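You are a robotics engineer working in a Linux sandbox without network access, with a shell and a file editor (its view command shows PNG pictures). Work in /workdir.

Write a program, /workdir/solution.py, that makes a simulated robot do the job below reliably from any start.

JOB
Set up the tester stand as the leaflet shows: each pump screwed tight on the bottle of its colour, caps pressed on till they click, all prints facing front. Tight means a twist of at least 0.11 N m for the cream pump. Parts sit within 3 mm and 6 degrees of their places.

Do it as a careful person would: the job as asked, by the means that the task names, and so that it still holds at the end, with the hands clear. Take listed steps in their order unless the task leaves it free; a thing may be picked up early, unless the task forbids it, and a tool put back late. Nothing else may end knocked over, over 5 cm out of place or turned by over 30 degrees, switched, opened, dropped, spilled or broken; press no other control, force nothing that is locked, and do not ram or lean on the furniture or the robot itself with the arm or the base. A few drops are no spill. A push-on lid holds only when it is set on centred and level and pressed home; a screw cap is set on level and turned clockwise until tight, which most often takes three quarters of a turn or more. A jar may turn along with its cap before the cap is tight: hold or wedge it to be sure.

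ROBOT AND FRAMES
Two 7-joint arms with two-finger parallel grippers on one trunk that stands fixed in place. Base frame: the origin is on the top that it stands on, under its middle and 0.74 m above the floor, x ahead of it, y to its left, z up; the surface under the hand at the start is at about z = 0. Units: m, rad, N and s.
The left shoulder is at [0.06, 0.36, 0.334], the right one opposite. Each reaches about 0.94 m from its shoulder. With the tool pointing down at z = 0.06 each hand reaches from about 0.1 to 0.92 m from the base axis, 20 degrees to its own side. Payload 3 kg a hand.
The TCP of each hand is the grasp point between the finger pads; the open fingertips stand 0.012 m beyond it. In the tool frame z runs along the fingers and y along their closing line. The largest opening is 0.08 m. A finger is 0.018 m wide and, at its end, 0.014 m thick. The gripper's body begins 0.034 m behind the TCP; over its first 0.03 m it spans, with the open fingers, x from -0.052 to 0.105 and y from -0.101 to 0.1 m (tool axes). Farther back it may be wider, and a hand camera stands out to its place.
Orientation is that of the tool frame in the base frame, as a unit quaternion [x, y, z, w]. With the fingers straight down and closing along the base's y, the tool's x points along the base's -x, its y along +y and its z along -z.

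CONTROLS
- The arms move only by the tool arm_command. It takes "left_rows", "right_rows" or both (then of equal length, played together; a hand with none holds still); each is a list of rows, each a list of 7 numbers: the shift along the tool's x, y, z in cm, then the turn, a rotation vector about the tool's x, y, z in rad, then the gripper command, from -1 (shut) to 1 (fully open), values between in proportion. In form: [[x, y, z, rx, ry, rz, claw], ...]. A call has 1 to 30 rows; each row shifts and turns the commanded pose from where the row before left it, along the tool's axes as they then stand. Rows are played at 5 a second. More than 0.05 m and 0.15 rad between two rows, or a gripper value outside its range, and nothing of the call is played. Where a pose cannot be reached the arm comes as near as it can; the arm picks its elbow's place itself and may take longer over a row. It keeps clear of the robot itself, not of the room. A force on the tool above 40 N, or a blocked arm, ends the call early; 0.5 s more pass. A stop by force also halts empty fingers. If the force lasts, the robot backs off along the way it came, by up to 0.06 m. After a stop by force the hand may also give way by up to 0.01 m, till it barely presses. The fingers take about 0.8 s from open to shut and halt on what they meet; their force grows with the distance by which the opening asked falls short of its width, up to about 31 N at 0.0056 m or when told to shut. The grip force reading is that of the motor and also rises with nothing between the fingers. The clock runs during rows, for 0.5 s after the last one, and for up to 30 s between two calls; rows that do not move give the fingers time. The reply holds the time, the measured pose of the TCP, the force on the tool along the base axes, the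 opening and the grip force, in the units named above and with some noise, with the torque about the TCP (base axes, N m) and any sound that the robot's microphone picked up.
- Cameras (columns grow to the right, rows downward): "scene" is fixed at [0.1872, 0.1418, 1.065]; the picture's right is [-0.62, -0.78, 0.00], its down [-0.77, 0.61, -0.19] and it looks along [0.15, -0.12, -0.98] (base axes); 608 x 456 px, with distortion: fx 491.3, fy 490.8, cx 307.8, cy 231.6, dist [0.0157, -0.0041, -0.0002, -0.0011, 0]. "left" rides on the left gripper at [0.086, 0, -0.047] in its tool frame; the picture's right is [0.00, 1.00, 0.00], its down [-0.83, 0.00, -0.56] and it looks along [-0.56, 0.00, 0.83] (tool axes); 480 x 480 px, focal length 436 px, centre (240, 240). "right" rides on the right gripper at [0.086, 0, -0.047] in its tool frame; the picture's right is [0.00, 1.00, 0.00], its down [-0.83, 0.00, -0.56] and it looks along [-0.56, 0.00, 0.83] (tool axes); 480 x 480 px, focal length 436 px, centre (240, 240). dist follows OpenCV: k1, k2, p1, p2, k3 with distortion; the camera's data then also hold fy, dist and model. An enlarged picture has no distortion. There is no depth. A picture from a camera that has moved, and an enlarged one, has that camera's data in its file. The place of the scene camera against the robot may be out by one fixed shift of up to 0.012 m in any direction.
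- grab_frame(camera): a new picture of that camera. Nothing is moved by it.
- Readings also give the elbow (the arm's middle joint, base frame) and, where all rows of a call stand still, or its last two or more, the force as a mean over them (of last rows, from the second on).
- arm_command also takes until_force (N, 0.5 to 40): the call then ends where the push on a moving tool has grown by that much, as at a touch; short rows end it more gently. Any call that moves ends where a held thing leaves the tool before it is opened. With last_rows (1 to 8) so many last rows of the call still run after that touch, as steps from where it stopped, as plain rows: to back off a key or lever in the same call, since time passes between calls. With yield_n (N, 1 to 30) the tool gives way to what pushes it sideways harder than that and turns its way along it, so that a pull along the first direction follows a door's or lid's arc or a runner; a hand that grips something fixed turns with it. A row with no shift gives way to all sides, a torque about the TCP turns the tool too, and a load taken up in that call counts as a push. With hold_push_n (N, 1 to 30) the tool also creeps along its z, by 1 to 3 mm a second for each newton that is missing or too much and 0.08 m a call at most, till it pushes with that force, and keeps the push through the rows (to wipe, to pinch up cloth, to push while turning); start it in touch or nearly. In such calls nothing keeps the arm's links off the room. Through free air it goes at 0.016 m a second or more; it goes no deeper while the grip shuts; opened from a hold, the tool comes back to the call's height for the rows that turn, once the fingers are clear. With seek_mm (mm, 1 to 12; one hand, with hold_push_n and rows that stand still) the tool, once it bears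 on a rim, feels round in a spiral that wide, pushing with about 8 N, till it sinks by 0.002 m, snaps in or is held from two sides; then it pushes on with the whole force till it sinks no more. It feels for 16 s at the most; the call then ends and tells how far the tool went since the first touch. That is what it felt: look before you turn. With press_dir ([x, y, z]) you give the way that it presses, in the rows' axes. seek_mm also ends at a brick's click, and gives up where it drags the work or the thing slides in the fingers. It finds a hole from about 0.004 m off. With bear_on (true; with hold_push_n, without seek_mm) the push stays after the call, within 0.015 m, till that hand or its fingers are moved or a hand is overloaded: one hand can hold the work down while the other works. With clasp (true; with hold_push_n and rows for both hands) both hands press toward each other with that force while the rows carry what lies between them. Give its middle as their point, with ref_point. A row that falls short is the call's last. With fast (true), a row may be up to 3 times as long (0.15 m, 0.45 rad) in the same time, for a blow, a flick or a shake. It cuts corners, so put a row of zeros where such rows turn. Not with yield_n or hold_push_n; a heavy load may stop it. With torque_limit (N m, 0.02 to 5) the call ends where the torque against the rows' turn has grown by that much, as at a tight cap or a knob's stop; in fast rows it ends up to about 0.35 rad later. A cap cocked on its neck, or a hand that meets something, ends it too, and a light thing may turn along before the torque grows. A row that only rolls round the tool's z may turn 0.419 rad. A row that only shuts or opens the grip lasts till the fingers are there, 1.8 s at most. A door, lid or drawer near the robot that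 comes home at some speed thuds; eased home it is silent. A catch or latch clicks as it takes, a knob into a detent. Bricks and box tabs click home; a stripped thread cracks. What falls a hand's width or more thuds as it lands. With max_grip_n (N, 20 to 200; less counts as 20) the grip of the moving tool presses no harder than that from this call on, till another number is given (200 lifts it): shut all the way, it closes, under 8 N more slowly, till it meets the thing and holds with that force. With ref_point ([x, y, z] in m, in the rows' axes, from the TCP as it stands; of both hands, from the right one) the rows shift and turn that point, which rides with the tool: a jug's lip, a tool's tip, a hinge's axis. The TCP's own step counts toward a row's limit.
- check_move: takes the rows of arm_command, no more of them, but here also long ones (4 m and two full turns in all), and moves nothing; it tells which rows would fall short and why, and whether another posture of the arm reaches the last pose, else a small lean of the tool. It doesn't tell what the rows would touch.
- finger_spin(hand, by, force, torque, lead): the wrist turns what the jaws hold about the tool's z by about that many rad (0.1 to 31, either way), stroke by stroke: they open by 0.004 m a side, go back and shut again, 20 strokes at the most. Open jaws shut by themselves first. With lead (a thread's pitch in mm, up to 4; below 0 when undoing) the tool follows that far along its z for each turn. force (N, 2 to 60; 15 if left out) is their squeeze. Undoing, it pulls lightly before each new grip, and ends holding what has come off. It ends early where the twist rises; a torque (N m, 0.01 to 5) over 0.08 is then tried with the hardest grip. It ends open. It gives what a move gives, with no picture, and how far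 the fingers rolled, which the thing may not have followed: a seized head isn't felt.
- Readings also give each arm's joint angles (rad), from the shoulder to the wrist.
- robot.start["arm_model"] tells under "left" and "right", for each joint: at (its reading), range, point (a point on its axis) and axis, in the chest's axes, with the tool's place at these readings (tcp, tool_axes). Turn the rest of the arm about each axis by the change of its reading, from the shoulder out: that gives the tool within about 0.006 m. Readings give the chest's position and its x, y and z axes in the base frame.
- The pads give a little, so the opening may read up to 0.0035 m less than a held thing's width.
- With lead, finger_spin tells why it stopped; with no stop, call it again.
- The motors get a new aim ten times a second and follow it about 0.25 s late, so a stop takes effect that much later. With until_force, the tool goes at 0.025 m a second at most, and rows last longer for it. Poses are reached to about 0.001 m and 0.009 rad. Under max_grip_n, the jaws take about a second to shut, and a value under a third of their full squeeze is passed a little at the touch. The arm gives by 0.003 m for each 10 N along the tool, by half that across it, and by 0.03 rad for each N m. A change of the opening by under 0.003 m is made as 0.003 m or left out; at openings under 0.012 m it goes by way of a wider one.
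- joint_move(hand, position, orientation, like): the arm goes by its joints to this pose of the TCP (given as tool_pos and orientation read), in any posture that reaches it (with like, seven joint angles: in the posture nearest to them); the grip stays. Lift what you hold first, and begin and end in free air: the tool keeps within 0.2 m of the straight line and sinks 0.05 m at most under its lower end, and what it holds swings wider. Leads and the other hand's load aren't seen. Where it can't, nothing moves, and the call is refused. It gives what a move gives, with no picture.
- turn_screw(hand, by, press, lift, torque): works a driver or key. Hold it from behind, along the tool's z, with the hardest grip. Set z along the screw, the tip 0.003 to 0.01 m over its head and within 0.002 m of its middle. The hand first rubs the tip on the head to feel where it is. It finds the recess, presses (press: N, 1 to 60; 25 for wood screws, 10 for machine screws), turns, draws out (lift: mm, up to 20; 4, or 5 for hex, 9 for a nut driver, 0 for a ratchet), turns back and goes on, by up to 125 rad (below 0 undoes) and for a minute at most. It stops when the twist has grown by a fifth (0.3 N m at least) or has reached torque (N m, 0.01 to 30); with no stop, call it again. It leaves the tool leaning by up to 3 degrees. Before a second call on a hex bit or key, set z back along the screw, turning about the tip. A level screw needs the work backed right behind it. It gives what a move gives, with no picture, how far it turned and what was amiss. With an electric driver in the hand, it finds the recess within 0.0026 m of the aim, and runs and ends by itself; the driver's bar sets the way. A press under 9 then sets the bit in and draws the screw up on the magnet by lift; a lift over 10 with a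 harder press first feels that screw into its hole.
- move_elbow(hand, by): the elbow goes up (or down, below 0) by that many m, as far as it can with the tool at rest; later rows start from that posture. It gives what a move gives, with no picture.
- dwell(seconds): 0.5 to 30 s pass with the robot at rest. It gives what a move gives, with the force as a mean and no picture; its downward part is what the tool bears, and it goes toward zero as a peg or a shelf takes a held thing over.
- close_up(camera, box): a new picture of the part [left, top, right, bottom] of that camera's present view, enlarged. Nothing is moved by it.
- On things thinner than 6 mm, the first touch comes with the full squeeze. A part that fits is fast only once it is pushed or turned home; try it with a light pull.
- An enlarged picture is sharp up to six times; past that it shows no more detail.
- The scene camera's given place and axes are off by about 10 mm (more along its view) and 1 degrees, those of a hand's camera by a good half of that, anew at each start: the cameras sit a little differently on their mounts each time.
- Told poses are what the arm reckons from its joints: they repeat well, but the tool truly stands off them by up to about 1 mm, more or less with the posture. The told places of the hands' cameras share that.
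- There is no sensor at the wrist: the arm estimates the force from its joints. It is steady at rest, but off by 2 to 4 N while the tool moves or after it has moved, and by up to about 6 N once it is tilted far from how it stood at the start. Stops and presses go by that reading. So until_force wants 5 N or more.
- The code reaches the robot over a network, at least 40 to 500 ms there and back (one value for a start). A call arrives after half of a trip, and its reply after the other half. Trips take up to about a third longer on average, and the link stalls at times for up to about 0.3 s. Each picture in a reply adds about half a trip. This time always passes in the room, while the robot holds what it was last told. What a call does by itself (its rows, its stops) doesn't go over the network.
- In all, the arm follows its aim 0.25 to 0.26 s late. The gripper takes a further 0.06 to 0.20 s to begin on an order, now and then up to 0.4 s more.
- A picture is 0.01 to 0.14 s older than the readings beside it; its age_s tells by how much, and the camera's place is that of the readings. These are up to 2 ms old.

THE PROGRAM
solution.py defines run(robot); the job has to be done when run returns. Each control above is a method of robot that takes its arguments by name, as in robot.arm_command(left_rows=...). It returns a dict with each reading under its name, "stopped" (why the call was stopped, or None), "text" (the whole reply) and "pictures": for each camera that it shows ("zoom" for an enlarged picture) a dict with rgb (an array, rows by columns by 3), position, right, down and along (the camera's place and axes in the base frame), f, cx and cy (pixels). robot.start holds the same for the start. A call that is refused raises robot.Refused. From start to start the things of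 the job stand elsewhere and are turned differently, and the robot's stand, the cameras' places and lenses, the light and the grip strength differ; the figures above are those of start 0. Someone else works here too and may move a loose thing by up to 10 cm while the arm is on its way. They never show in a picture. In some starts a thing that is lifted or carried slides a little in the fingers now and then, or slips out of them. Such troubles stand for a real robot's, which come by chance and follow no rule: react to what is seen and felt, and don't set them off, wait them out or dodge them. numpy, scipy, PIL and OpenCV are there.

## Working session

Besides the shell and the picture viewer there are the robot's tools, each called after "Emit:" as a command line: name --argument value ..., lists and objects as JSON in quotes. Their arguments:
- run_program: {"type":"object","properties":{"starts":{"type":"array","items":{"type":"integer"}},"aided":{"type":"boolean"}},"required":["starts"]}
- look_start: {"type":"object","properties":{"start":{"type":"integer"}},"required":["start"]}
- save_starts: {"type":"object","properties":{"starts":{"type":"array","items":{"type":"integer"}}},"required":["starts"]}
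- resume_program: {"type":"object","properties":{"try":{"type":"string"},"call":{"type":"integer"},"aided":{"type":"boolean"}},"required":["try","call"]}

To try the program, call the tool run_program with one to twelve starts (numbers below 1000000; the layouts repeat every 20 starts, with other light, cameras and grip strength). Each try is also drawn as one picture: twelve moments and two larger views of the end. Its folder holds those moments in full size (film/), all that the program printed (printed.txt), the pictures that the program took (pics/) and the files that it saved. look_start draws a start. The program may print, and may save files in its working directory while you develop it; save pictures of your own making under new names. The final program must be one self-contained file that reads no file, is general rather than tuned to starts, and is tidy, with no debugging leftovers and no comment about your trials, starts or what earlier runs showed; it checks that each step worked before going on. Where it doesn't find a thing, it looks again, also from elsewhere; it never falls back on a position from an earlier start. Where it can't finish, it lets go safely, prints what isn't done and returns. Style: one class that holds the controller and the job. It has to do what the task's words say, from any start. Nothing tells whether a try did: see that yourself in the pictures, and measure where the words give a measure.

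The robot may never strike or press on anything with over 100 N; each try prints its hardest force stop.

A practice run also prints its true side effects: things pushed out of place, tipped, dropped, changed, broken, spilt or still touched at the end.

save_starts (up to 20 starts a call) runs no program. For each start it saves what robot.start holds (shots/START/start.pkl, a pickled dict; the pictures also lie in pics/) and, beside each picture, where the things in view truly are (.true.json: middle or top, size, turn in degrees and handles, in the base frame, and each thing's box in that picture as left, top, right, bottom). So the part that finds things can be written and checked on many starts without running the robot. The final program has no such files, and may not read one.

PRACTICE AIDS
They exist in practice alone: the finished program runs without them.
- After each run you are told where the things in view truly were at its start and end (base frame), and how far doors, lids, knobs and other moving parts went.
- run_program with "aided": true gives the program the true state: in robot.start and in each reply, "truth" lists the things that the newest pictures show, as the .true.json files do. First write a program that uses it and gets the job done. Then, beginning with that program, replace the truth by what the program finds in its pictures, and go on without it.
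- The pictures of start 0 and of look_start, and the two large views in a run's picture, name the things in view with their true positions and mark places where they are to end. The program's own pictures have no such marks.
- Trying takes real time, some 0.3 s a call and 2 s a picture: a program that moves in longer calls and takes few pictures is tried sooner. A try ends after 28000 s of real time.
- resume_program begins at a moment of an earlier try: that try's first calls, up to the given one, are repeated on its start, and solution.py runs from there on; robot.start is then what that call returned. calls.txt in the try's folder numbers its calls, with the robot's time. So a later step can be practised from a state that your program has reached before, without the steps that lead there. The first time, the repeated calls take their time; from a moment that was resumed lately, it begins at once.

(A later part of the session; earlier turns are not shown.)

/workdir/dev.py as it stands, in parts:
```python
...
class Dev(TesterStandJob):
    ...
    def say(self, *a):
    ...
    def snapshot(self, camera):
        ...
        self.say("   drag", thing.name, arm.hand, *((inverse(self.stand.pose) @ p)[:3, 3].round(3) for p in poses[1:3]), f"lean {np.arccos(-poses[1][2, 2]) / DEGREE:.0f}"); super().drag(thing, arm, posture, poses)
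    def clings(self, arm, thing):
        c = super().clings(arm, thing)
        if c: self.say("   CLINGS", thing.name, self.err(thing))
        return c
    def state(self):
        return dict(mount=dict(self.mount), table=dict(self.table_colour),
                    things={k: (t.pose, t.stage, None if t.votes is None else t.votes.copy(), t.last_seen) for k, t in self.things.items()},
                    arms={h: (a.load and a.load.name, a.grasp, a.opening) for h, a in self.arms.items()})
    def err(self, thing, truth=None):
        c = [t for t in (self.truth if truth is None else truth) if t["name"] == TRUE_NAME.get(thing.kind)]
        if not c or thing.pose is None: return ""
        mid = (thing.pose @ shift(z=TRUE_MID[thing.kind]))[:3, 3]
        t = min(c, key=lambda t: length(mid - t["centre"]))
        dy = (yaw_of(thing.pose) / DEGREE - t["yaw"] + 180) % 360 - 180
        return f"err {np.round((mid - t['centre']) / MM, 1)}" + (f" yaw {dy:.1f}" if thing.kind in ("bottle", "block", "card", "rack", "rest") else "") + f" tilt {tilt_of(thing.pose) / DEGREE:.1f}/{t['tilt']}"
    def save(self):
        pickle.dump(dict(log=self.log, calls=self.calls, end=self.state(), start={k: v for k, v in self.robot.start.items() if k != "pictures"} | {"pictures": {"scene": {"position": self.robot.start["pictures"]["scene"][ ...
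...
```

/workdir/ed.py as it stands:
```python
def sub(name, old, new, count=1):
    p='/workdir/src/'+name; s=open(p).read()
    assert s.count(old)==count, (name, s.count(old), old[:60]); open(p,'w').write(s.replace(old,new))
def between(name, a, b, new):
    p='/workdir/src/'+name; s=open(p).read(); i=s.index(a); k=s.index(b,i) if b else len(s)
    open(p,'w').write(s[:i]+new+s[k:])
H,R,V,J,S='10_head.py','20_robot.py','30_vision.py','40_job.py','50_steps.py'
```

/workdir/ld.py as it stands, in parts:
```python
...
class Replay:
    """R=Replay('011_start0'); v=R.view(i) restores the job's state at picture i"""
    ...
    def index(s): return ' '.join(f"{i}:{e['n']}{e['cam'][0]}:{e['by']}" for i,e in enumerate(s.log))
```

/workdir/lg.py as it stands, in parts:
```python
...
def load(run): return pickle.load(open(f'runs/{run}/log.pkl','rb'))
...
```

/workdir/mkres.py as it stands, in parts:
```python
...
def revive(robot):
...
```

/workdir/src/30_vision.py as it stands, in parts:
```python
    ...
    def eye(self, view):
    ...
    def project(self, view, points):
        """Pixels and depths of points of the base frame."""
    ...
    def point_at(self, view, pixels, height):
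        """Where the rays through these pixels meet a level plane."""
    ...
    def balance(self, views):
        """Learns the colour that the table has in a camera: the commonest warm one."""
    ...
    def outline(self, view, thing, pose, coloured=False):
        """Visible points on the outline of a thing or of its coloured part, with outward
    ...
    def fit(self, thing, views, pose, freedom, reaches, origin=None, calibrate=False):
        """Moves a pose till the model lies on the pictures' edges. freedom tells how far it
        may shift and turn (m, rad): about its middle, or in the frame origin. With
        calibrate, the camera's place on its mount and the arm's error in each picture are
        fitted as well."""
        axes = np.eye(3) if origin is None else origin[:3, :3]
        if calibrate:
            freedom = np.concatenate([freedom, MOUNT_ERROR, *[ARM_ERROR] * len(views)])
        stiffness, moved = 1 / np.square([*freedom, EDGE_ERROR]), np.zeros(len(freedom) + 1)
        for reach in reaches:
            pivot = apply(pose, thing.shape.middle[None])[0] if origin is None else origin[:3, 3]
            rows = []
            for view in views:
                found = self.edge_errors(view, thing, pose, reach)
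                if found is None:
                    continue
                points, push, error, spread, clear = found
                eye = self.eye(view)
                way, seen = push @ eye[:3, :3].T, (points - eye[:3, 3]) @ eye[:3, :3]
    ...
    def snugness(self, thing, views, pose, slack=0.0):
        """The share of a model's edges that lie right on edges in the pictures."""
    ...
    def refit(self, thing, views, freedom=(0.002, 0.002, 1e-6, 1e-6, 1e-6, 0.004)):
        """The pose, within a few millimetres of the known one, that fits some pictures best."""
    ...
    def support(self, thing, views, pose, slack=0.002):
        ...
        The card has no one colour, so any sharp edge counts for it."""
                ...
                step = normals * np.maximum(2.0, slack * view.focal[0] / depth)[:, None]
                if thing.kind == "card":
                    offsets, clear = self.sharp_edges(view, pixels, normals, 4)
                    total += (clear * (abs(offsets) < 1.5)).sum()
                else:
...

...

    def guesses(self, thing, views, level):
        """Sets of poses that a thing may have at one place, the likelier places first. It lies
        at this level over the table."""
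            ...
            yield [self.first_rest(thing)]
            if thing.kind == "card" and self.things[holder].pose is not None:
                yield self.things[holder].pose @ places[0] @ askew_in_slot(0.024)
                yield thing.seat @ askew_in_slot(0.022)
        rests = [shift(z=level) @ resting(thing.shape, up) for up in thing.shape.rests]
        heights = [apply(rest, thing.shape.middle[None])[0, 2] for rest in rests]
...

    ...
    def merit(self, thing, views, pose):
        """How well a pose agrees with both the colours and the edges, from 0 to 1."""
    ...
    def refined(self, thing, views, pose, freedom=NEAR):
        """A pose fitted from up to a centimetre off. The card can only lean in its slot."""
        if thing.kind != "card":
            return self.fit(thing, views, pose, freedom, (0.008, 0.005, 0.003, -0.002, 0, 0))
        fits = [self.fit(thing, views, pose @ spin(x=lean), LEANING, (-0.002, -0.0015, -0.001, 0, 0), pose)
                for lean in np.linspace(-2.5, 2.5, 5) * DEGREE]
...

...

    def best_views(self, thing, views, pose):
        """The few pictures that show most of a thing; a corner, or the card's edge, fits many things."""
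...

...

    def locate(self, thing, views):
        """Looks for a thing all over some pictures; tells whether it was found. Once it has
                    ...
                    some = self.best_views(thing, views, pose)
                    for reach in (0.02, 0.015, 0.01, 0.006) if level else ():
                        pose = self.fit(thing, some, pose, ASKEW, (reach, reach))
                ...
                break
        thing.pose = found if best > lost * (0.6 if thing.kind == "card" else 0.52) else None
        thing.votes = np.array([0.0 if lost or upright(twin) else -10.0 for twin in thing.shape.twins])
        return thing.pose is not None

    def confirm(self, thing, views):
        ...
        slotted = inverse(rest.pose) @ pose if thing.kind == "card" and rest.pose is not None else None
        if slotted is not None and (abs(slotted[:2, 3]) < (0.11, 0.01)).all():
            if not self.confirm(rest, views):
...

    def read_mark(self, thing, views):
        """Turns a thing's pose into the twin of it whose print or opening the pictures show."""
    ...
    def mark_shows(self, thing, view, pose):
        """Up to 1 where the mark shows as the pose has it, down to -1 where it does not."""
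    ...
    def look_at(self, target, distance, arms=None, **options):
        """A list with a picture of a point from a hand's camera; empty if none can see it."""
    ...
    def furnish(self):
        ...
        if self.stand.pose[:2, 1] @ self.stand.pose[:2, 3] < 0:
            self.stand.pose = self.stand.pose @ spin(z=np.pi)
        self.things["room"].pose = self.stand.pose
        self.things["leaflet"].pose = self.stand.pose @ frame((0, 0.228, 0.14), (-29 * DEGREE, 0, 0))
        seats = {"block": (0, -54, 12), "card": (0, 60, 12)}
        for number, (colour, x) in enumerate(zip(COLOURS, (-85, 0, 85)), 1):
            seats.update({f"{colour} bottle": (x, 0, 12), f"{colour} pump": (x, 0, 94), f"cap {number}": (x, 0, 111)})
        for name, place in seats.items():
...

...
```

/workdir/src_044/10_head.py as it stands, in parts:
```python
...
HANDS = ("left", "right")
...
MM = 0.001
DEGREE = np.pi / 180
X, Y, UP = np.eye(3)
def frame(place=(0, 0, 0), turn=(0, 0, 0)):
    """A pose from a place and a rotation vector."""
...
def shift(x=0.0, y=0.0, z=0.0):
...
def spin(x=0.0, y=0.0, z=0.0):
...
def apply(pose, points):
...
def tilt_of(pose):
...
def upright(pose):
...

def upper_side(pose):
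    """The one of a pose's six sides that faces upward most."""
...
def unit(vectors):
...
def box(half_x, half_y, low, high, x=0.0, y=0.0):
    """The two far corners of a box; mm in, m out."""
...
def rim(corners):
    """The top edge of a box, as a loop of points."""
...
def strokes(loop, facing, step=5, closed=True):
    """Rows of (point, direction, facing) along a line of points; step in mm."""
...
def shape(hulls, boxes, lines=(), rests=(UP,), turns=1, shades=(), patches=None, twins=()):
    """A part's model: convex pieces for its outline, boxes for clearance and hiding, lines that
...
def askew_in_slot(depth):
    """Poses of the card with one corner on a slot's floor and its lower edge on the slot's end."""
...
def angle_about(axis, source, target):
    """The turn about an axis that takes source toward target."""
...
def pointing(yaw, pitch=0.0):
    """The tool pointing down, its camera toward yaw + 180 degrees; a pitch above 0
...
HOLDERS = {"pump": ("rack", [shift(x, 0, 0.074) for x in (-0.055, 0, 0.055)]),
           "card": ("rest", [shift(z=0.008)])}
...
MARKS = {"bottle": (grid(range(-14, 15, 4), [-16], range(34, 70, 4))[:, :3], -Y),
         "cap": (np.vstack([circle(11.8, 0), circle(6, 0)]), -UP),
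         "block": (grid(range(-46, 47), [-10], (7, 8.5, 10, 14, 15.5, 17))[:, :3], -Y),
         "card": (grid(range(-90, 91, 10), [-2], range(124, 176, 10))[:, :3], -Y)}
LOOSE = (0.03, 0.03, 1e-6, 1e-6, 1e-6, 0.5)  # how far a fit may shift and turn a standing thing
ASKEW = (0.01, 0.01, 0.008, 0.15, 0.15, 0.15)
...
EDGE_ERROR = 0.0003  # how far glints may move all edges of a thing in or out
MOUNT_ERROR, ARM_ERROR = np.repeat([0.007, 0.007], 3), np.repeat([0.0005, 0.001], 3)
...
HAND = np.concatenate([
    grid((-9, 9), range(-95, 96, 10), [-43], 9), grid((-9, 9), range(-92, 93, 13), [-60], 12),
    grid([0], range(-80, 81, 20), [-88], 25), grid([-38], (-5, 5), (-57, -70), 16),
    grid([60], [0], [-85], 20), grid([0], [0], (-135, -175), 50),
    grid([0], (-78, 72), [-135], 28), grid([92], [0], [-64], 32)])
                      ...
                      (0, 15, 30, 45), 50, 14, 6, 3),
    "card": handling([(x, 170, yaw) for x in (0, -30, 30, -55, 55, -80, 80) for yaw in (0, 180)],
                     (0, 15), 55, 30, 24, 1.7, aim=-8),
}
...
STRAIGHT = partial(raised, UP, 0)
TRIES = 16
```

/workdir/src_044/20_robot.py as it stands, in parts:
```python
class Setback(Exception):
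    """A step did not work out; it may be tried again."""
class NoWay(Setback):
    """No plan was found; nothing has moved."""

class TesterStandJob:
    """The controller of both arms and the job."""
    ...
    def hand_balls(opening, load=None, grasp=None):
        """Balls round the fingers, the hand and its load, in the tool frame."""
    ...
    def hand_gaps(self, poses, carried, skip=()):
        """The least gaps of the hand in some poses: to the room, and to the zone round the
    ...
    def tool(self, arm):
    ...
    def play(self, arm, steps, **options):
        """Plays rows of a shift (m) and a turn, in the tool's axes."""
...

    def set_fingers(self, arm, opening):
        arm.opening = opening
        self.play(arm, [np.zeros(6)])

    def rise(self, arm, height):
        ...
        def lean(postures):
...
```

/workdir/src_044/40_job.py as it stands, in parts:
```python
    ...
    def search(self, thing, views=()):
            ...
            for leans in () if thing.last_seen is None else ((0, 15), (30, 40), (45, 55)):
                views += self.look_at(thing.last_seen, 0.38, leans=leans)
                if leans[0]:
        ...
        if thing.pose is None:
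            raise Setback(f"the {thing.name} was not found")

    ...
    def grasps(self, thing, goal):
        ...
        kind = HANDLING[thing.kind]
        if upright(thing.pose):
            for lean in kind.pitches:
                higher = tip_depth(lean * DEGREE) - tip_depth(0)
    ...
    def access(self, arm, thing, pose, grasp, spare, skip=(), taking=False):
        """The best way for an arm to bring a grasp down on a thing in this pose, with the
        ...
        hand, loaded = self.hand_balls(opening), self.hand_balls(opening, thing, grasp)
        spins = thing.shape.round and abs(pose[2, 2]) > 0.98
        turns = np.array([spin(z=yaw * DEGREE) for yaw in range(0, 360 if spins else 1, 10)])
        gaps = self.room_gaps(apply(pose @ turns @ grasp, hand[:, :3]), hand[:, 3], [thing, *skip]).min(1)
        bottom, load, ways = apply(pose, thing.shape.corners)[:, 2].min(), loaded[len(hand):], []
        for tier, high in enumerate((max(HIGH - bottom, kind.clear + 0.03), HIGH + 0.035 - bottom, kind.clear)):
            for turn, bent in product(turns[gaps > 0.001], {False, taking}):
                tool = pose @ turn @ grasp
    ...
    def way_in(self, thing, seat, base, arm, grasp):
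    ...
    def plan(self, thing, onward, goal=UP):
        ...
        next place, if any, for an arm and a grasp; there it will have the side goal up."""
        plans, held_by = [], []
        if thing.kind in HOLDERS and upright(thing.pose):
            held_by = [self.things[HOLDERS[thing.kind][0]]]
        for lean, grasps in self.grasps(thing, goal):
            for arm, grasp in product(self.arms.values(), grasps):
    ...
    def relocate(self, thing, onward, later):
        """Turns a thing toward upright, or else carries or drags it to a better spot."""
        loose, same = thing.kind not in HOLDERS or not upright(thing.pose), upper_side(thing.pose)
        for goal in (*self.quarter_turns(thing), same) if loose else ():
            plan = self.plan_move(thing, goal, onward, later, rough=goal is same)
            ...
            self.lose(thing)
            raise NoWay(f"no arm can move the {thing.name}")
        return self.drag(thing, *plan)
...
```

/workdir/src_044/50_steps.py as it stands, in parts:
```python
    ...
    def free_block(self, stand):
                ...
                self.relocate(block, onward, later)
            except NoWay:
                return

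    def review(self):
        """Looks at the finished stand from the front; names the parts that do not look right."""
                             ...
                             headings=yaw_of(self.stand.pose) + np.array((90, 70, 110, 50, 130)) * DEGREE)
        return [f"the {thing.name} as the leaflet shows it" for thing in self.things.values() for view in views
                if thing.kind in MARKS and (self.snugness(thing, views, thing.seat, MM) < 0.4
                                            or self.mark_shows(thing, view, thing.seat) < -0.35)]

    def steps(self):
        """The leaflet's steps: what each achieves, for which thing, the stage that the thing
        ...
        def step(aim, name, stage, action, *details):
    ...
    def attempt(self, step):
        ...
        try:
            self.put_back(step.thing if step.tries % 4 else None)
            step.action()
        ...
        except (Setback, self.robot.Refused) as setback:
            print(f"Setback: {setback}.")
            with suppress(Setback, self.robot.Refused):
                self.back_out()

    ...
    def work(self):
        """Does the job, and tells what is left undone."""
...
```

```bash
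cd /workdir && cat > e3.py <<'E'
from ed import *
sub(V,'''            freedom = np.concatenate([freedom, MOUNT_ERROR, *[ARM_ERROR] * len(views)])
''','''            freedom = np.concatenate([freedom, MOUNT_ERROR, *[ARM_ERROR] * len(views)])
            for view in views:
                view.error = np.eye(4)
''')
sub(V,'''        pose = self.stand.pose
        for reaches in ((0.04, 0.03, 0.02, 0.012, 0.008, 0.005, 0.003), (-0.004, -0.003, -0.002, -0.002, 0, 0, 0, 0)):
            pose = self.fit(self.stand, views, pose, (0.03, 0.03, 1e-6, 1e-6, 1e-6, 0.1), reaches,
                            calibrate=True)
            self.balance(views)
''','''        fit = partial(self.fit, self.stand, freedom=(*LOOSE[:5], 0.1), calibrate=True)
        pose = fit(views, self.stand.pose, reaches=(0.04, 0.03, 0.02, 0.012, 0.008, 0.005, 0.003))
        for least in (0, 0.8, 0):  # once without the pictures that have caught on the wrong edges
            scores = [self.snugness(self.stand, [view], pose, EDGE_ERROR) for view in views]
            pose = fit([view for view, score in zip(views, scores) if score >= least * np.median(scores)],
                       pose, reaches=(-0.004, -0.003, -0.002, -0.002, 0, 0, 0, 0))
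''')
sub(J,'''    def clings(self, arm, thing):
        """Whether a thing has gone along with one of the opening fingers."""
        return self.snugness(thing, [self.snapshot(arm.hand)], thing.pose, MM) < 0.5

    def let_go(self, arm, way):
        """Opens the fingers and rises; gives pictures of the part from close by and from above.
        Fingers to which a light cap clings shut and open again."""
        thing, arm.load, views, start = arm.load, None, [], self.tool(arm)
        for again in range(4):
            if again:
                self.set_fingers(arm, 0.0)
            self.set_fingers(arm, way.opening)
            self.play(arm, [np.zeros(6)] * 2)
            if not (thing and thing.kind == "cap" and self.clings(arm, thing)):
                break
''','''    def ease_off(self, arm, cap):
        """Opens the fingers a little. While the light cap clings to one of them, they shut and try again."""
        for _ in range(4):
            self.set_fingers(arm, arm.held_width + 0.012, rows=3)
            if self.snugness(cap, [self.snapshot(arm.hand)], cap.pose, MM) > 0.5:
                return
            self.set_fingers(arm, 0.0)

    def let_go(self, arm, way):
        """Opens the fingers and rises; gives pictures of the part from close by and from above."""
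        thing, arm.load, views, start = arm.load, None, [], self.tool(arm)
        if thing and thing.kind == "cap":
            self.ease_off(arm, thing)
        self.set_fingers(arm, way.opening, rows=3)
''')
sub(R,'''    def set_fingers(self, arm, opening):
        arm.opening = opening
        self.play(arm, [np.zeros(6)])
''','''    def set_fingers(self, arm, opening, rows=1):
        arm.opening = opening
        self.play(arm, [np.zeros(6)] * rows)
''')
sub(S,'''        return [f"the {thing.name} as the leaflet shows it" for thing in self.things.values() for view in views
                if thing.kind in MARKS and (self.snugness(thing, views, thing.seat, MM) < 0.4
                                            or self.mark_shows(thing, view, thing.seat) < -0.35)]
''','''        seen = [(thing, self.refit(thing, views)) for thing in self.things.values() if views and thing.kind in MARKS]
        return [f"the {thing.name} as the leaflet shows it" for thing, pose in seen
                if self.snugness(thing, views, pose, MM) < 0.4 or self.mark_shows(thing, *views, pose) < -0.35]
''')
sub(S,'step.tries % 4','step.tries % 3')
s=open('dev.py').read(); a=s.index('    def clings'); b=s.index('    def state')
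open('dev.py','w').write(s[:a]+'''    def ease_off(self, arm, thing):
        n = len(self.log); super().ease_off(arm, thing)
        if len(self.log) > n + 1: self.say("   CLINGS", thing.name, [self.err(thing, e["truth"]) for e in self.log[n:]])
'''+s[b:])
E
python e3.py; cat > t113.py <<'E'
from ld import *
for run in sys.argv[1:]:
    R=Replay(run); j=R.j
    for c in HANDS:
        idx=[i for i,e in enumerate(R.log) if e['by'].endswith('calibrate') and e['cam']==c][:6]
        vs=[R.view(i) for i in idx]; it=iter(vs); j.look_at=lambda *a,**k:[x for x in [next(it,None)] if x]
        j.calibrate(j.arms[c]); print(run,c[0],(j.stand.pose[:2,3]/MM).round(1),round(min(j.snugness(j.stand,[v],j.stand.pose,EDGE_ERROR) for v in vs),2),end='; ')
    if R.log[-1]['by'].endswith('review'):
        v=R.view(len(R.log)-1); j.look_at=lambda *a,**k:[v]; print(j.review(),[round(float(j.mark_shows(t,v,j.refit(t,[v]))),1) for t in j.things.values() if t.kind in('block','card','bottle')],end='')
    print(flush=True)
E
export OMP_NUM_THREADS=1; timeout 500 python t113.py 042_start21{34,41,32,33} 043_start2155 044_start21{65,66,56,57,67} 033_start2086 034_start21{10,17}
```

```text
042_start2134 l [360.1  -0. ] 0.91; 042_start2134 r [360.4  -0.2] 0.83; [] [1.0, 0.6, 0.7, 0.8, 0.7]
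042_start2141 l [ 360.4 -200. ] 0.8; 042_start2141 r [ 360.  -200.2] 0.87; [] [0.9, 0.3, 0.6, 0.5, 0.4]
042_start2132 l [359.9 -99.9] 0.94; 042_start2132 r [359.9 -99.7] 0.88; [] [0.9, 0.5, 0.8, 0.7, 0.6]
042_start2133 l [ 395.9 -169.7] 0.85; 042_start2133 r [ 395.6 -169.4] 0.81; [] [0.8, 0.3, 0.4, 0.5, 0.6]
043_start2155 l [ 359.8 -200.1] 0.82; 043_start2155 r [ 360.1 -199.7] 0.88; 
044_start2165 l [359.9 -98.4] 0.84; 044_start2165 r [361.4 -99.3] 0.84; [] [1.0, 0.5, 0.8, 0.7, 0.6]
044_start2166 l [360.   50.2] 0.81; 044_start2166 r [360.1  50.1] 0.94; [] [1.0, 0.5, 0.6, 0.7, 0.8]
044_start2156 l [360.9 -99.7] 0.93; 044_start2156 r [ 360.4 -100.2] 0.92; [] [1.0, 0.5, 0.8, 0.7, 0.6]
044_start2157 l [360.1 -99.8] 0.84; 044_start2157 r [360.  -99.7] 0.95; [] [1.0, 0.5, 0.8, 0.7, 0.6]
044_start2167 l [ 396.1 -169.5] 0.79; 044_start2167 r [ 396.4 -169.6] 0.91; [] [0.7, 0.3, 0.4, 0.5, 0.6]Traceback (most recent call last):
  File "/workdir/t113.py", line 7, in <module>
    j.calibrate(j.arms[c]); print(run,c[0],(j.stand.pose[:2,3]/MM).round(1),round(min(j.snugness(j.stand,[v],j.stand.pose,EDGE_ERROR) for v in vs),2),end='; ')
    ~~~~~~~~~~~^^^^^^^^^^^
  File "<string>", line 1355, in calibrate
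TypeError: 'NoneType' object is not subscriptable
```

```bash
cd /workdir && cp -r src src_045 && cat > e3.py <<'E'
from ed import *
sub(V,'''    def guesses(self, thing, views, level):
''','''    def leaning_cards(self, views):
        """Poses of a card that leans somewhere: its foot on a line that a picture shows on the table,
        and its outline on as many lines as can be."""
        feet, nearness = [], []
        for view in views:
            edges = cv2.Canny(view.raw.astype(np.uint8), 15, 35)
            lines = cv2.HoughLinesP(edges, 1, DEGREE / 2, 30, minLineLength=45, maxLineGap=6)
            lines = np.zeros((0, 2, 2), np.int32) if lines is None else lines.reshape(-1, 2, 2)
            apart = cv2.distanceTransform(cv2.polylines(np.ones_like(edges), lines, False, 0), cv2.DIST_L2, 3)
            nearness.append(np.exp(-(apart / 7) ** 2) - 0.4)
            feet += [frame(start, angle_about(UP, X, end - start) * UP) @ shift(0.1)
                     for line in self.point_at(view, lines, 0.002) for start, end in (line, line[::-1])]
        poses = np.reshape(feet, (-1, 1, 4, 4)) @ [spin(x=lean * DEGREE) for lean in range(-78, 79, 3)]
        poses, scores = poses.reshape(-1, 4, 4), 0
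        for view, near in zip(views, nearness):
            pixels = self.project(view, apply(poses, CARD_EDGES))[0].astype(int)
            shown = ((pixels >= 0) & (pixels < view.size)).all(-1)
            scores = scores + (near[pixels[..., 1] * shown, pixels[..., 0] * shown] * shown).sum(1)
        return poses[np.argsort(-scores)[:12]]

    def guesses(self, thing, views, level):
''')
sub(V,'''        rests = [shift(z=level)''','''        if thing.kind == "card" and level > 0.01 and views:
            yield self.leaning_cards(views)
        rests = [shift(z=level)''')
sub(H,'''LOOSE = (''','''CARD_EDGES = strokes(apply(spin(x=np.pi / 2), rim(box(100, 90, 0, 0, y=90))), Y, step=25)[:, 0]
LOOSE = (''')
E
python e3.py; cat > t114.py <<'E'
from ld import *
P={}
for s in range(2144,2156):
    R=Replay(f'043_start{s}'); j=R.j; card=j.things['card']; N=len(R.log)
    for n in (2,3,6):
        vs=[R.view(i) for i in range(N-7,N-7+n)]; j.truth=[t for i in range(N-7,N) for t in R.log[i]['truth']]
        t=time.time(); ok=TesterStandJob.locate(j,card,vs); some=ok and j.best_views(card,vs,card.pose)
        print(s,n,ok and f"merit {j.merit(card,some,card.pose):.2f} {j.err(card)}",f"{time.time()-t:.0f}s",flush=True)
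        if ok: j.read_mark(card,vs); P[s]=card.pose,card.votes
pickle.dump(P,open('t114.pkl','wb'))
E
python - <<'E'
from ed import *
sub(V,'''The card can only lean in its slot."""
        if thing.kind != "card":
            return self.fit(thing, views, pose, freedom, (0.008, 0.005, 0.003, -0.002, 0, 0))
''','''The card has no one colour, and in a slot it
        can only lean."""
        if thing.kind != "card":
            return self.fit(thing, views, pose, freedom, (0.008, 0.005, 0.003, -0.002, 0, 0))
        if not on_edge(pose):
            return self.fit(thing, views, pose, ASKEW, (-0.006, -0.006, -0.004, -0.003, -0.002, 0, 0))
''')
sub(V,'''(0.02, 0.015, 0.01, 0.006) if level else ()''','''(0.02, 0.015, 0.01, 0.006) if level and thing.kind != "card" else ()''')
sub(H,'''def upper_side(pose):''','''def on_edge(pose):
    """Whether a flat thing stands as it does in a slot."""
    return abs(pose[2, 1]) < 0.09


def upper_side(pose):''')
E
OMP_NUM_THREADS=1 timeout 570 python t114.py
```

```text
2144 2 merit 0.88 err [ 0.7 -0.3 -0.4] yaw 0.4 tilt 34.4/34 14s
2144 3 merit 0.91 err [ 0.8 -0.3 -0.1] yaw 0.4 tilt 34.5/34 21s
2144 6 merit 0.91 err [ 0.8 -0.3 -0.1] yaw 0.4 tilt 34.5/34 23s
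2145 2 merit 0.92 err [-0.2 -0.3  0.2] yaw 179.7 tilt 57.5/58 15s
2145 3 merit 0.94 err [-0.2 -0.2  0.4] yaw 179.8 tilt 57.6/58 22s
2145 6 merit 0.94 err [-0.2 -0.2  0.4] yaw 179.8 tilt 57.6/58 23s
2146 2 False 15s
2146 3 False 23s
2146 6 merit 0.94 err [-0.1 -0.7  0.5] yaw -0.1 tilt 75.7/76 23s
2147 2 merit 0.67 err [  48.1 -155.7   56.3] yaw -0.1 tilt 12.2/45 14s
2147 3 merit 0.93 err [ 0.   0.9 -0. ] yaw 0.0 tilt 45.4/45 21s
2147 6 merit 0.93 err [ 0.   0.9 -0. ] yaw 0.0 tilt 45.4/45 23s
2148 2 False 16s
2148 3 merit 0.85 err [ 1.   0.5 -2.2] yaw -0.3 tilt 39.2/39 22s
2148 6 merit 0.85 err [ 1.   0.2 -2.5] yaw -0.2 tilt 39.0/39 23s
2149 2 merit 0.71 err [  55.2 -179.1   47.8] yaw 0.1 tilt 12.3/36 15s
2149 3 merit 0.65 err [  52.5 -178.5   47.4] yaw 0.2 tilt 11.6/36 22s
2149 6 merit 0.93 err [-0.3  1.6 -0.4] yaw 179.9 tilt 36.1/36 23s
2150 2 False 13s
2150 3 False 20s
2150 6 merit 0.81 err [ 0.8 -0.6 -0.2] yaw 0.1 tilt 33.4/33 23s
2151 2 False 14s
2151 3 False 20s
2151 6 False 22s
2152 2 False 14s
2152 3 False 20s
2152 6 False 24s
2153 2 merit 0.95 err [ 0.5 -0.2  0.1] yaw 179.7 tilt 74.9/75 13s
2153 3 merit 0.95 err [ 0.5 -0.2  0.1] yaw -0.2 tilt 75.1/75 20s
```

```bash
cd /workdir && cat > e3.py <<'E'
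from ed import *
between(V,'    def leaning_cards(','    def guesses(','''    def fallen_cards(self, card, views):
        """Poses of a card that is askew in a slot, or leans with its foot along some line on the table:
        those whose outline lies best on the straight lines in the pictures."""
        feet, nearness, rest = [], [], self.things["rest"]
        for view in views:
            edges = cv2.Canny(view.raw.astype(np.uint8), 15, 35)
            lines = cv2.HoughLinesP(edges, 1, DEGREE / 2, 30, minLineLength=45, maxLineGap=6)
            lines = np.zeros((0, 2, 2), np.int32) if lines is None else lines.reshape(-1, 2, 2)
            apart = cv2.distanceTransform(cv2.polylines(np.ones_like(edges), lines, False, 0), cv2.DIST_L2, 3)
            nearness.append(np.exp(-(apart / 7) ** 2) - 0.3)
            feet += [frame(start, angle_about(UP, X, end - start) * UP) @ shift(0.1)
                     for line in self.point_at(view, lines, 0.002) for start, end in (line, line[::-1])]
        leans = np.array([spin(x=lean * DEGREE) for lean in range(-78, 79, 3) if abs(lean) > 6])
        poses = np.concatenate([card.seat @ askew_in_slot(0.022), *(foot @ leans for foot in feet)]
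                               + ([] if rest.pose is None else [rest.pose @ shift(z=0.008) @ askew_in_slot(0.024)]))
        scores = np.zeros(len(poses))
        for view, near in zip(views, nearness):
            pixels = self.project(view, apply(poses, CARD_EDGES))[0].astype(int)
            shown = ((pixels >= 0) & (pixels < view.size)).all(-1) & (self.facing(view, poses) > 0.2)[:, None]
            scores += (near[pixels[..., 1] * shown, pixels[..., 0] * shown] * shown).sum(1)
        return poses[np.argsort(-scores)[:20]]

''')
sub(V,'''        if thing.kind == "card" and level > 0.01 and views:
            yield self.leaning_cards(views)
''','')
sub(V,'''            if thing.kind == "card" and self.things[holder].pose is not None:
                yield self.things[holder].pose @ places[0] @ askew_in_slot(0.024)
                yield thing.seat @ askew_in_slot(0.022)
''','''            if thing.kind == "card":
                yield self.fallen_cards(thing, views[-10:])
''')
sub(V,'''if level and thing.kind != "card" else ()''','''if level else ()''')
between(V,'    def best_views(','    def locate(','''    def facing(self, view, poses):
        """How squarely a camera sees the card's faces, from 0 to 1."""
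        return abs((unit(self.eye(view)[:3, 3] - poses[..., :3, 3]) * poses[..., :3, 1]).sum(-1))

    def best_views(self, thing, views, pose):
        """The few pictures that show most of a thing; a corner, or the card's edge, fits many things."""
        views = [view for view in views if thing.kind != "card" or self.facing(view, pose) > 0.2]
        return sorted(views, key=lambda view: -len(self.outline(view, thing, pose)[0]))[:3]

''')
sub(J,'self.look_at(thing.last_seen, 0.38, leans=leans)','self.look_at(thing.last_seen, max(0.38, 1.8 * thing.shape.size), leans=leans)')
E
python e3.py; cat ed.py; export OMP_NUM_THREADS=1; timeout 570 python t114.py > o1.txt 2>&1 & timeout 570 python t97.py 039_start2126 042_start2135 034_start2101 041_start2126 044_start21{56,57,58,59,60,61,62,63,64,65,66,67} > o2.txt 2>&1; wait; cat o1.txt; cut -c1-150 o2.txt
```

```text
def sub(name, old, new, count=1):
    p='/workdir/src/'+name; s=open(p).read()
    assert s.count(old)==count, (name, s.count(old), old[:60]); open(p,'w').write(s.replace(old,new))
def between(name, a, b, new):
    p='/workdir/src/'+name; s=open(p).read(); i=s.index(a); k=s.index(b,i) if b else len(s)
    open(p,'w').write(s[:i]+new+s[k:])
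H,R,V,J,S='10_head.py','20_robot.py','30_vision.py','40_job.py','50_steps.py'
2144 2 merit 0.88 err [ 0.7 -0.3 -0.4] yaw 0.4 tilt 34.4/34 2s
2144 3 merit 0.91 err [ 0.8 -0.3 -0.1] yaw 0.4 tilt 34.5/34 2s
2144 6 merit 0.91 err [ 0.8 -0.3 -0.1] yaw 0.4 tilt 34.5/34 3s
2145 2 merit 0.92 err [-0.2 -0.3  0.3] yaw 179.7 tilt 57.5/58 1s
2145 3 merit 0.94 err [-0.2 -0.2  0.4] yaw 179.8 tilt 57.6/58 2s
2145 6 merit 0.94 err [-0.2 -0.2  0.4] yaw 179.8 tilt 57.6/58 3s
2146 2 False 1s
2146 3 False 2s
2146 6 merit 0.94 err [-0.1 -0.7  0.5] yaw -0.1 tilt 75.7/76 3s
2147 2 False 1s
2147 3 merit 0.93 err [ 0.   0.9 -0. ] yaw 0.0 tilt 45.4/45 2s
2147 6 merit 0.93 err [ 0.   0.9 -0. ] yaw 0.0 tilt 45.4/45 3s
2148 2 False 2s
2148 3 False 2s
2148 6 False 3s
2149 2 merit 0.94 err [-0.2  1.6 -0.8] yaw 180.0 tilt 36.0/36 1s
2149 3 merit 0.94 err [-0.3  1.6 -0.4] yaw 179.9 tilt 36.1/36 2s
2149 6 merit 0.94 err [-0.3  1.6 -0.4] yaw 179.9 tilt 36.1/36 3s
2150 2 False 1s
2150 3 False 2s
2150 6 False 2s
2151 2 merit 0.69 err [-161.1  142.7   17. ] yaw -0.3 tilt 1.1/90 1s
2151 3 merit 0.55 err [-65.7 370.4  13.5] yaw 106.9 tilt 10.5/90 2s
2151 6 False 3s
2152 2 False 1s
2152 3 False 2s
2152 6 False 3s
2153 2 merit 0.95 err [ 0.5 -0.2  0.1] yaw 179.7 tilt 74.9/75 1s
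2153 3 merit 0.95 err [ 0.5 -0.2  0.1] yaw -0.2 tilt 75.1/75 2s
2153 6 merit 0.95 err [ 0.5 -0.2  0.1] yaw -0.2 tilt 75.1/75 3s
2154 2 False 1s
2154 3 False 2s
2154 6 False 3s
2155 2 merit 0.87 err [9.  0.2 8.1] yaw -179.9 tilt 45.6/45 1s
2155 3 merit 0.94 err [0.1 0.2 0.1] yaw -180.0 tilt 45.5/45 2s
2155 6 merit 0.94 err [0.1 0.2 0.1] yaw -180.0 tilt 45.5/45 3s
039_start2126 1 19 True merit 0.91 credit 0.92 err [-0.1  0.3  0. ] yaw 179.6 tilt 0.0/0 (np.True_, 'err [0.1 0.5 0. ] yaw 179.6 tilt 0.0/0') 2s
039_start2126 97 2 False False False 1s
039_start2126 97 3 True merit 0.87 credit 0.86 err [0.4 0.9 0. ] yaw -179.9 tilt 7.8/8 (np.True_, 'err [0.8 1.4 0. ] yaw 180.0 tilt 7.8/8') 3s
039_start2126 97 10 True merit 0.93 credit 0.93 err [ 0.6  0.9 -0.2] yaw -180.0 tilt 7.9/8 (np.True_, 'err [ 0.8  1.5 -0.2] yaw 179.9 tilt 7.9/8') 6s
039_start2126 97 17 False False False 4s
039_start2126 97 24 True merit 0.60 credit 0.62 err [-552.4  -59.   -30.5] yaw -167.2 tilt 30.6/8 (np.True_, 'err [-552.4  -59.   -30.5] yaw -167.2 ti
039_start2126 146 2 True merit 0.93 credit 0.94 err [-0.1  0.5 -0.2] yaw 180.0 tilt 7.9/8 (np.True_, 'err [ 0.2  0.4 -0.2] yaw -179.9 tilt 7.9/8') 2s
039_start2126 146 3 True merit 0.94 credit 0.94 err [-0.1  0.4 -0.2] yaw -180.0 tilt 7.9/8 (np.True_, 'err [ 0.2  0.2 -0.2] yaw -179.9 tilt 7.9/8') 3s
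039_start2126 146 10 True merit 0.91 credit 0.91 err [-0.1  0.4  0.1] yaw -179.9 tilt 7.8/8 (np.True_, 'err [0.1 0.3 0.1] yaw -179.9 tilt 7.8/8') 5s
039_start2126 157 2 False False False 2s
039_start2126 157 3 False False False 2s
039_start2126 157 10 False False False 4s
039_start2126 168 2 False False False 1s
039_start2126 168 3 False False False 2s
039_start2126 168 10 True merit 0.93 credit 0.92 err [0.5 1.4 0. ] yaw 180.0 tilt 7.8/8 (np.True_, 'err [0.6 1.5 0. ] yaw 180.0 tilt 7.8/8') 5s
039_start2126 179 2 False False False 1s
039_start2126 179 3 False False False 2s
039_start2126 179 10 False False False 4s
042_start2135 7 19 True merit 0.79 credit 0.76 err [-2.  -0.8 -0. ] yaw 0.3 tilt 1.6/0 (np.True_, 'err [-0.1  0.7  0. ] yaw 0.3 tilt 0.0/0') 1s
042_start2135 106 2 True merit 0.86 credit 0.83 err [ 0.3  0.3 -0. ] yaw 0.2 tilt 0.9/1 (np.True_, 'err [-0.9 -0.5  0. ] yaw 0.2 tilt 0.0/1') 0s
034_start2101 1 19 True merit 0.86 credit 0.82 err [-0.6 -0.2  0. ] yaw 179.7 tilt 0.0/0 (np.True_, 'err [-0.7 -0.2  0. ] yaw 179.7 tilt 0.0/0') 2s
034_start2101 119 2 True merit 0.88 credit 0.84 err [ 0.2 -0.2 -0. ] yaw -179.2 tilt 1.6/2 (np.True_, 'err [ 2.2 -1.5  0. ] yaw -179.3 tilt 0.0/2') 0s
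041_start2126 0 2 False False False 0s
044_start2156 1 19 True merit 0.82 credit 0.77 err [ 1.2 -0.  -0. ] yaw 180.0 tilt 0.2/0 (np.True_, 'err [ 1.1 -0.   0. ] yaw 179.9 tilt 0.0/0') 2s
044_start2157 1 19 True merit 0.92 credit 0.91 err [ 0.3  0.3 -0. ] yaw -0.3 tilt 0.1/0 (np.True_, 'err [ 0.4  0.3 -0. ] yaw -0.2 tilt 0.0/0') 2s
044_start2158 7 19 True merit 0.86 credit 0.82 err [ 0.3 -0.1 -0. ] yaw -0.0 tilt 0.4/0 (np.True_, 'err [ 0.6  0.2 -0. ] yaw 0.0 tilt 0.0/0') 2s
044_start2159 1 19 True merit 0.84 credit 0.88 err [-0.3  0.1 -0. ] yaw 0.0 tilt 0.1/0 (np.True_, 'err [0.1 0.4 0. ] yaw 0.1 tilt 0.0/0') 2s
044_start2160 1 19 True merit 0.85 credit 0.90 err [-0.6 -0.4 -0. ] yaw -179.7 tilt 0.1/0 (np.True_, 'err [-0.8 -0.5 -0. ] yaw -179.8 tilt 0.0/0') 2s
044_start2161 1 19 True merit 0.89 credit 0.90 err [-0.9 -0.8 -0. ] yaw -0.5 tilt 0.1/0 (np.True_, 'err [-0.9 -0.9 -0. ] yaw -0.5 tilt 0.0/0') 2s
044_start2163 1 19 True merit 0.77 credit 0.79 err [ 0.8 -0.5 -0. ] yaw -179.6 tilt 0.3/0 (np.True_, 'err [ 0.6 -0.6 -0. ] yaw 179.9 tilt 0.0/0') 2s
044_start2164 1 18 True merit 0.90 credit 0.90 err [-0.2  0.2 -0. ] yaw -179.9 tilt 0.1/0 (np.True_, 'err [0.2 0.2 0. ] yaw 180.0 tilt 0.0/0') 1s
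044_start2165 1 19 True merit 0.90 credit 0.89 err [ 1.6  0.5 -0. ] yaw 179.7 tilt 0.1/0 (np.True_, 'err [ 2.3  0.7 -0. ] yaw 179.8 tilt 0.0/0') 2s
044_start2166 1 19 True merit 0.68 credit 0.69 err [-0.3 -0.2  0. ] yaw 179.7 tilt 0.0/0 (np.True_, 'err [-0.  -0.2  0. ] yaw 179.6 tilt 0.0/0') 2s
044_start2167 1 18 True merit 0.78 credit 0.76 err [-1.3 -0.7 -0. ] yaw 0.1 tilt 1.2/0 (np.True_, 'err [0.3 0.5 0. ] yaw 0.1 tilt 0.0/0') 1s
```

```bash
cd /workdir && cat > t115.py <<'E'
from ld import *
P={}
for s in range(2144,2156):
    if s in (2151,): continue
    R=Replay(f'043_start{s}'); j=R.j; card=j.things['card']; N=len(R.log)
    vs=[R.view(i) for i in range(N-7,N-1)]; j.truth=[t for i in range(N-7,N) for t in R.log[i]['truth']]
    t=[t for t in j.truth if t['name']=='poster card'][-1]
    c=[shift(*t['centre'])@spin(z=t['yaw']*DEGREE)@spin(x=k*t['tilt']*DEGREE)@shift(z=-.09) for k in (1,-1)]
    P[s]=max(c,key=lambda p:j.snugness(card,vs,p,.002))
pickle.dump(P,open('t115.pkl','wb'))
E
cat > t116.py <<'E'
from ld import *
P=pickle.load(open('t115.pkl','rb'))
for s,pose in P.items():
    R=Replay(f'043_start{s}'); j=R.j; card=j.things['card']; R.view(len(R.log)-2); j.floor=0
    for t in j.things.values():
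        if t.seat is not None: t.pose=t.seat
    card.pose=pose; ok=[]
    grips=[(x,170) for x in range(-90,91,15)]+[(x,z) for x in (-90,90) for z in (150,130,110)]
    for (x,z),yaw,pitch in product(grips,(0,180),range(-105,106,15)):
        g=shift(x*MM,0,z*MM)@pointing(yaw*DEGREE,pitch*DEGREE)
        hand=j.hand_balls(0.012)
        if min(j.hand_gaps((pose@g)[None],hand,[card]))<0.002 or j.hand_gaps((pose@g)[None],HAND)[0]<0.001: continue
        r=''
        for arm in j.arms.values():
            if j.access(arm,card,pose,g,0.004,taking=True): r+=arm.hand[0].upper() if j.way_in(card,card.seat,j.stand,arm,g) else arm.hand[0]
        ok.append(f"{x},{z},{yaw},{pitch}{r}")
    good=[o for o in ok if 'L' in o or 'R' in o]
    print(s,f"tilt {tilt_of(pose)/DEGREE:.0f}",len(ok),sum(o[-1] in 'lrLR' for o in ok),len(good),' '.join((good or ok)[:24]),flush=True)
E
export OMP_NUM_THREADS=1; python t115.py; timeout 560 python t116.py
```

```text
2144 tilt 34 89 88 68 -90,170,0,-30LR -90,170,0,-15LR -90,170,0,0LR -90,170,0,15LR -90,170,0,30L -90,170,0,45LR -90,170,180,-90lR -90,170,180,-75lR -90,170,180,-60LR -90,170,180,-45R -90,170,180,-30L -90,170,180,-15LR -90,170,180,0LR -75,170,0,-30LR -75,170,0,-15LR -75,170,0,0LR -75,170,0,15LR -75,170,0,30L -75,170,0,45LR -75,170,180,-90lR -75,170,180,-75lR -75,170,180,-60LR -75,170,180,-45LR -75,170,180,-30LR
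2145 tilt 58 0 0 0 
2146 tilt 76 0 0 0 
2147 tilt 45 0 0 0 
2148 tilt 39 125 124 97 -90,170,0,-30LR -90,170,0,-15LR -90,170,0,0LR -90,170,0,15LR -90,170,0,30LR -90,170,0,45LR -90,170,180,-90lR -90,170,180,-75lR -90,170,180,-60LR -90,170,180,-45LR -90,170,180,-30LR -90,170,180,-15LR -90,170,180,0LR -75,170,0,-30LR -75,170,0,-15LR -75,170,0,0LR -75,170,0,15L -75,170,0,30LR -75,170,0,45LR -75,170,180,-90lR -75,170,180,-75lR -75,170,180,-60LR -75,170,180,-45LR -75,170,180,-30LR
2149 tilt 36 0 0 0 
2150 tilt 33 42 42 40 -30,170,0,-30LR -30,170,0,-15LR -30,170,0,0LR -30,170,0,15LR -30,170,0,30LR -30,170,180,-30LR -30,170,180,-15LR -30,170,180,0LR -15,170,0,-30LR -15,170,0,-15LR -15,170,0,0LR -15,170,0,15LR -15,170,180,-30LR -15,170,180,-15LR -15,170,180,0LR 45,170,0,-15LR 45,170,0,0LR 45,170,180,-15LR 45,170,180,0LR 45,170,180,15LR 60,170,0,-30LR 60,170,0,-15LR 60,170,0,0LR 60,170,180,-30LR
2152 tilt 93 0 0 0 
2153 tilt 75 0 0 0 
2154 tilt 75 0 0 0 
2155 tilt 45 0 0 0 
```

```bash
cd /workdir && cat > e3.py <<'E'
from ed import *
sub(V,'''            if thing.kind == "card":
                yield self.fallen_cards(thing, views[-10:])
''','''            if thing.kind == "card":
                yield self.fallen_cards(thing, views[:10])
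''')
sub(V,'''        thing.pose = found if best > lost * (0.6 if thing.kind == "card" else 0.52) else None
''','''        thing.pose = found if best > lost * (0.72 if thing.kind == "card" else 0.52) else None
''')
sub(V,'''        if slotted is not None and (abs(slotted[:2, 3]) < (0.11, 0.01)).all():''','''        if slotted is not None and on_edge(pose) and (abs(slotted[:2, 3]) < (0.11, 0.01)).all():''')
sub(J,'''                views += self.look_at(thing.last_seen, max(0.38, 1.8 * thing.shape.size), leans=leans)
''','''                headings = self.random.uniform(0, 2 * np.pi, 4) if leans[0] > 40 else None
                views += self.look_at(thing.last_seen, max(0.38, 1.8 * thing.shape.size), leans=leans, headings=headings)
''')
sub(J,'''            raise Setback(f"the {thing.name} was not found")''','''            raise DeadEnd(f"the {thing.name} was not found")''')
sub(J,'''            raise NoWay(f"no arm can move the {thing.name}")''','''            raise DeadEnd(f"no arm can move the {thing.name}")''')
sub(S,'''            except NoWay:
                return
''','''            except (NoWay, DeadEnd):
                return
''')
sub(R,'''class TesterStandJob:''','''class DeadEnd(Setback):
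    """A thing cannot be found or got at; only a few more tries are worth while."""


class TesterStandJob:''')
sub(S,'''            print(f"Setback: {setback}.")
''','''            print(f"Setback: {setback}.")
            step.tries += 3 * isinstance(setback, DeadEnd)
''')
sub(H,'TRIES = 16','TRIES = 20')
sub(J,'''        if upright(thing.pose):
            for lean in kind.pitches:''','''        if upright(thing.pose) or thing.kind == "card":
            for lean in kind.pitches:''')
sub(J,'''{False, taking}):''','''{leaning_card, taking}):''')
sub(J,'''        spins = thing.shape.round and abs(pose[2, 2]) > 0.98
''','''        spins = thing.shape.round and abs(pose[2, 2]) > 0.98
        leaning_card = thing.kind == "card" and not on_edge(pose)
''')
sub(J,'''        plans, held_by = [], []
        if thing.kind in HOLDERS and upright(thing.pose):
            held_by = [self.things[HOLDERS[thing.kind][0]]]
''','''        plans, held_by = [], []
        if thing.kind in HOLDERS and (on_edge if thing.kind == "card" else upright)(thing.pose):
            held_by = [self.things[HOLDERS[thing.kind][0]]]
''')
sub(J,'''        loose, same = thing.kind not in HOLDERS or not upright(thing.pose), upper_side(thing.pose)
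''','''        loose = thing.kind not in HOLDERS or (thing.kind == "pump" and not upright(thing.pose))
        same = upper_side(thing.pose)
''')
sub(H,'''(0, -30, 30, -55, 55, -80, 80) for yaw in (0, 180)],
                     (0, 15), 55''','''(0, -30, 30, -55, 55, -80, 80) for yaw in (0, 180)],
                     (0, 15, 30), 55''')
E
python e3.py; cat > r_cardgo.py <<'E'
def run(robot):
    j = revive(robot); steps = j.steps
    j.steps = lambda: [s for s in steps() if s.thing.kind == "card"]
    try:
        j.say("LEFT", j.work())
    except Exception:
        traceback.print_exc(file=sys.stdout)
    finally:
        j.save()
E
python mkres.py 043_start2148 end r_cardgo.py; for s in 2144 2148 2150 2147; do tail -1 runs/043_start$s/calls.txt | cut -c1-100; done
```

```text
271 586.3 s grab_frame
269 488.1 s grab_frame
328 683.7 s grab_frame
280 495.8 s grab_frame
```

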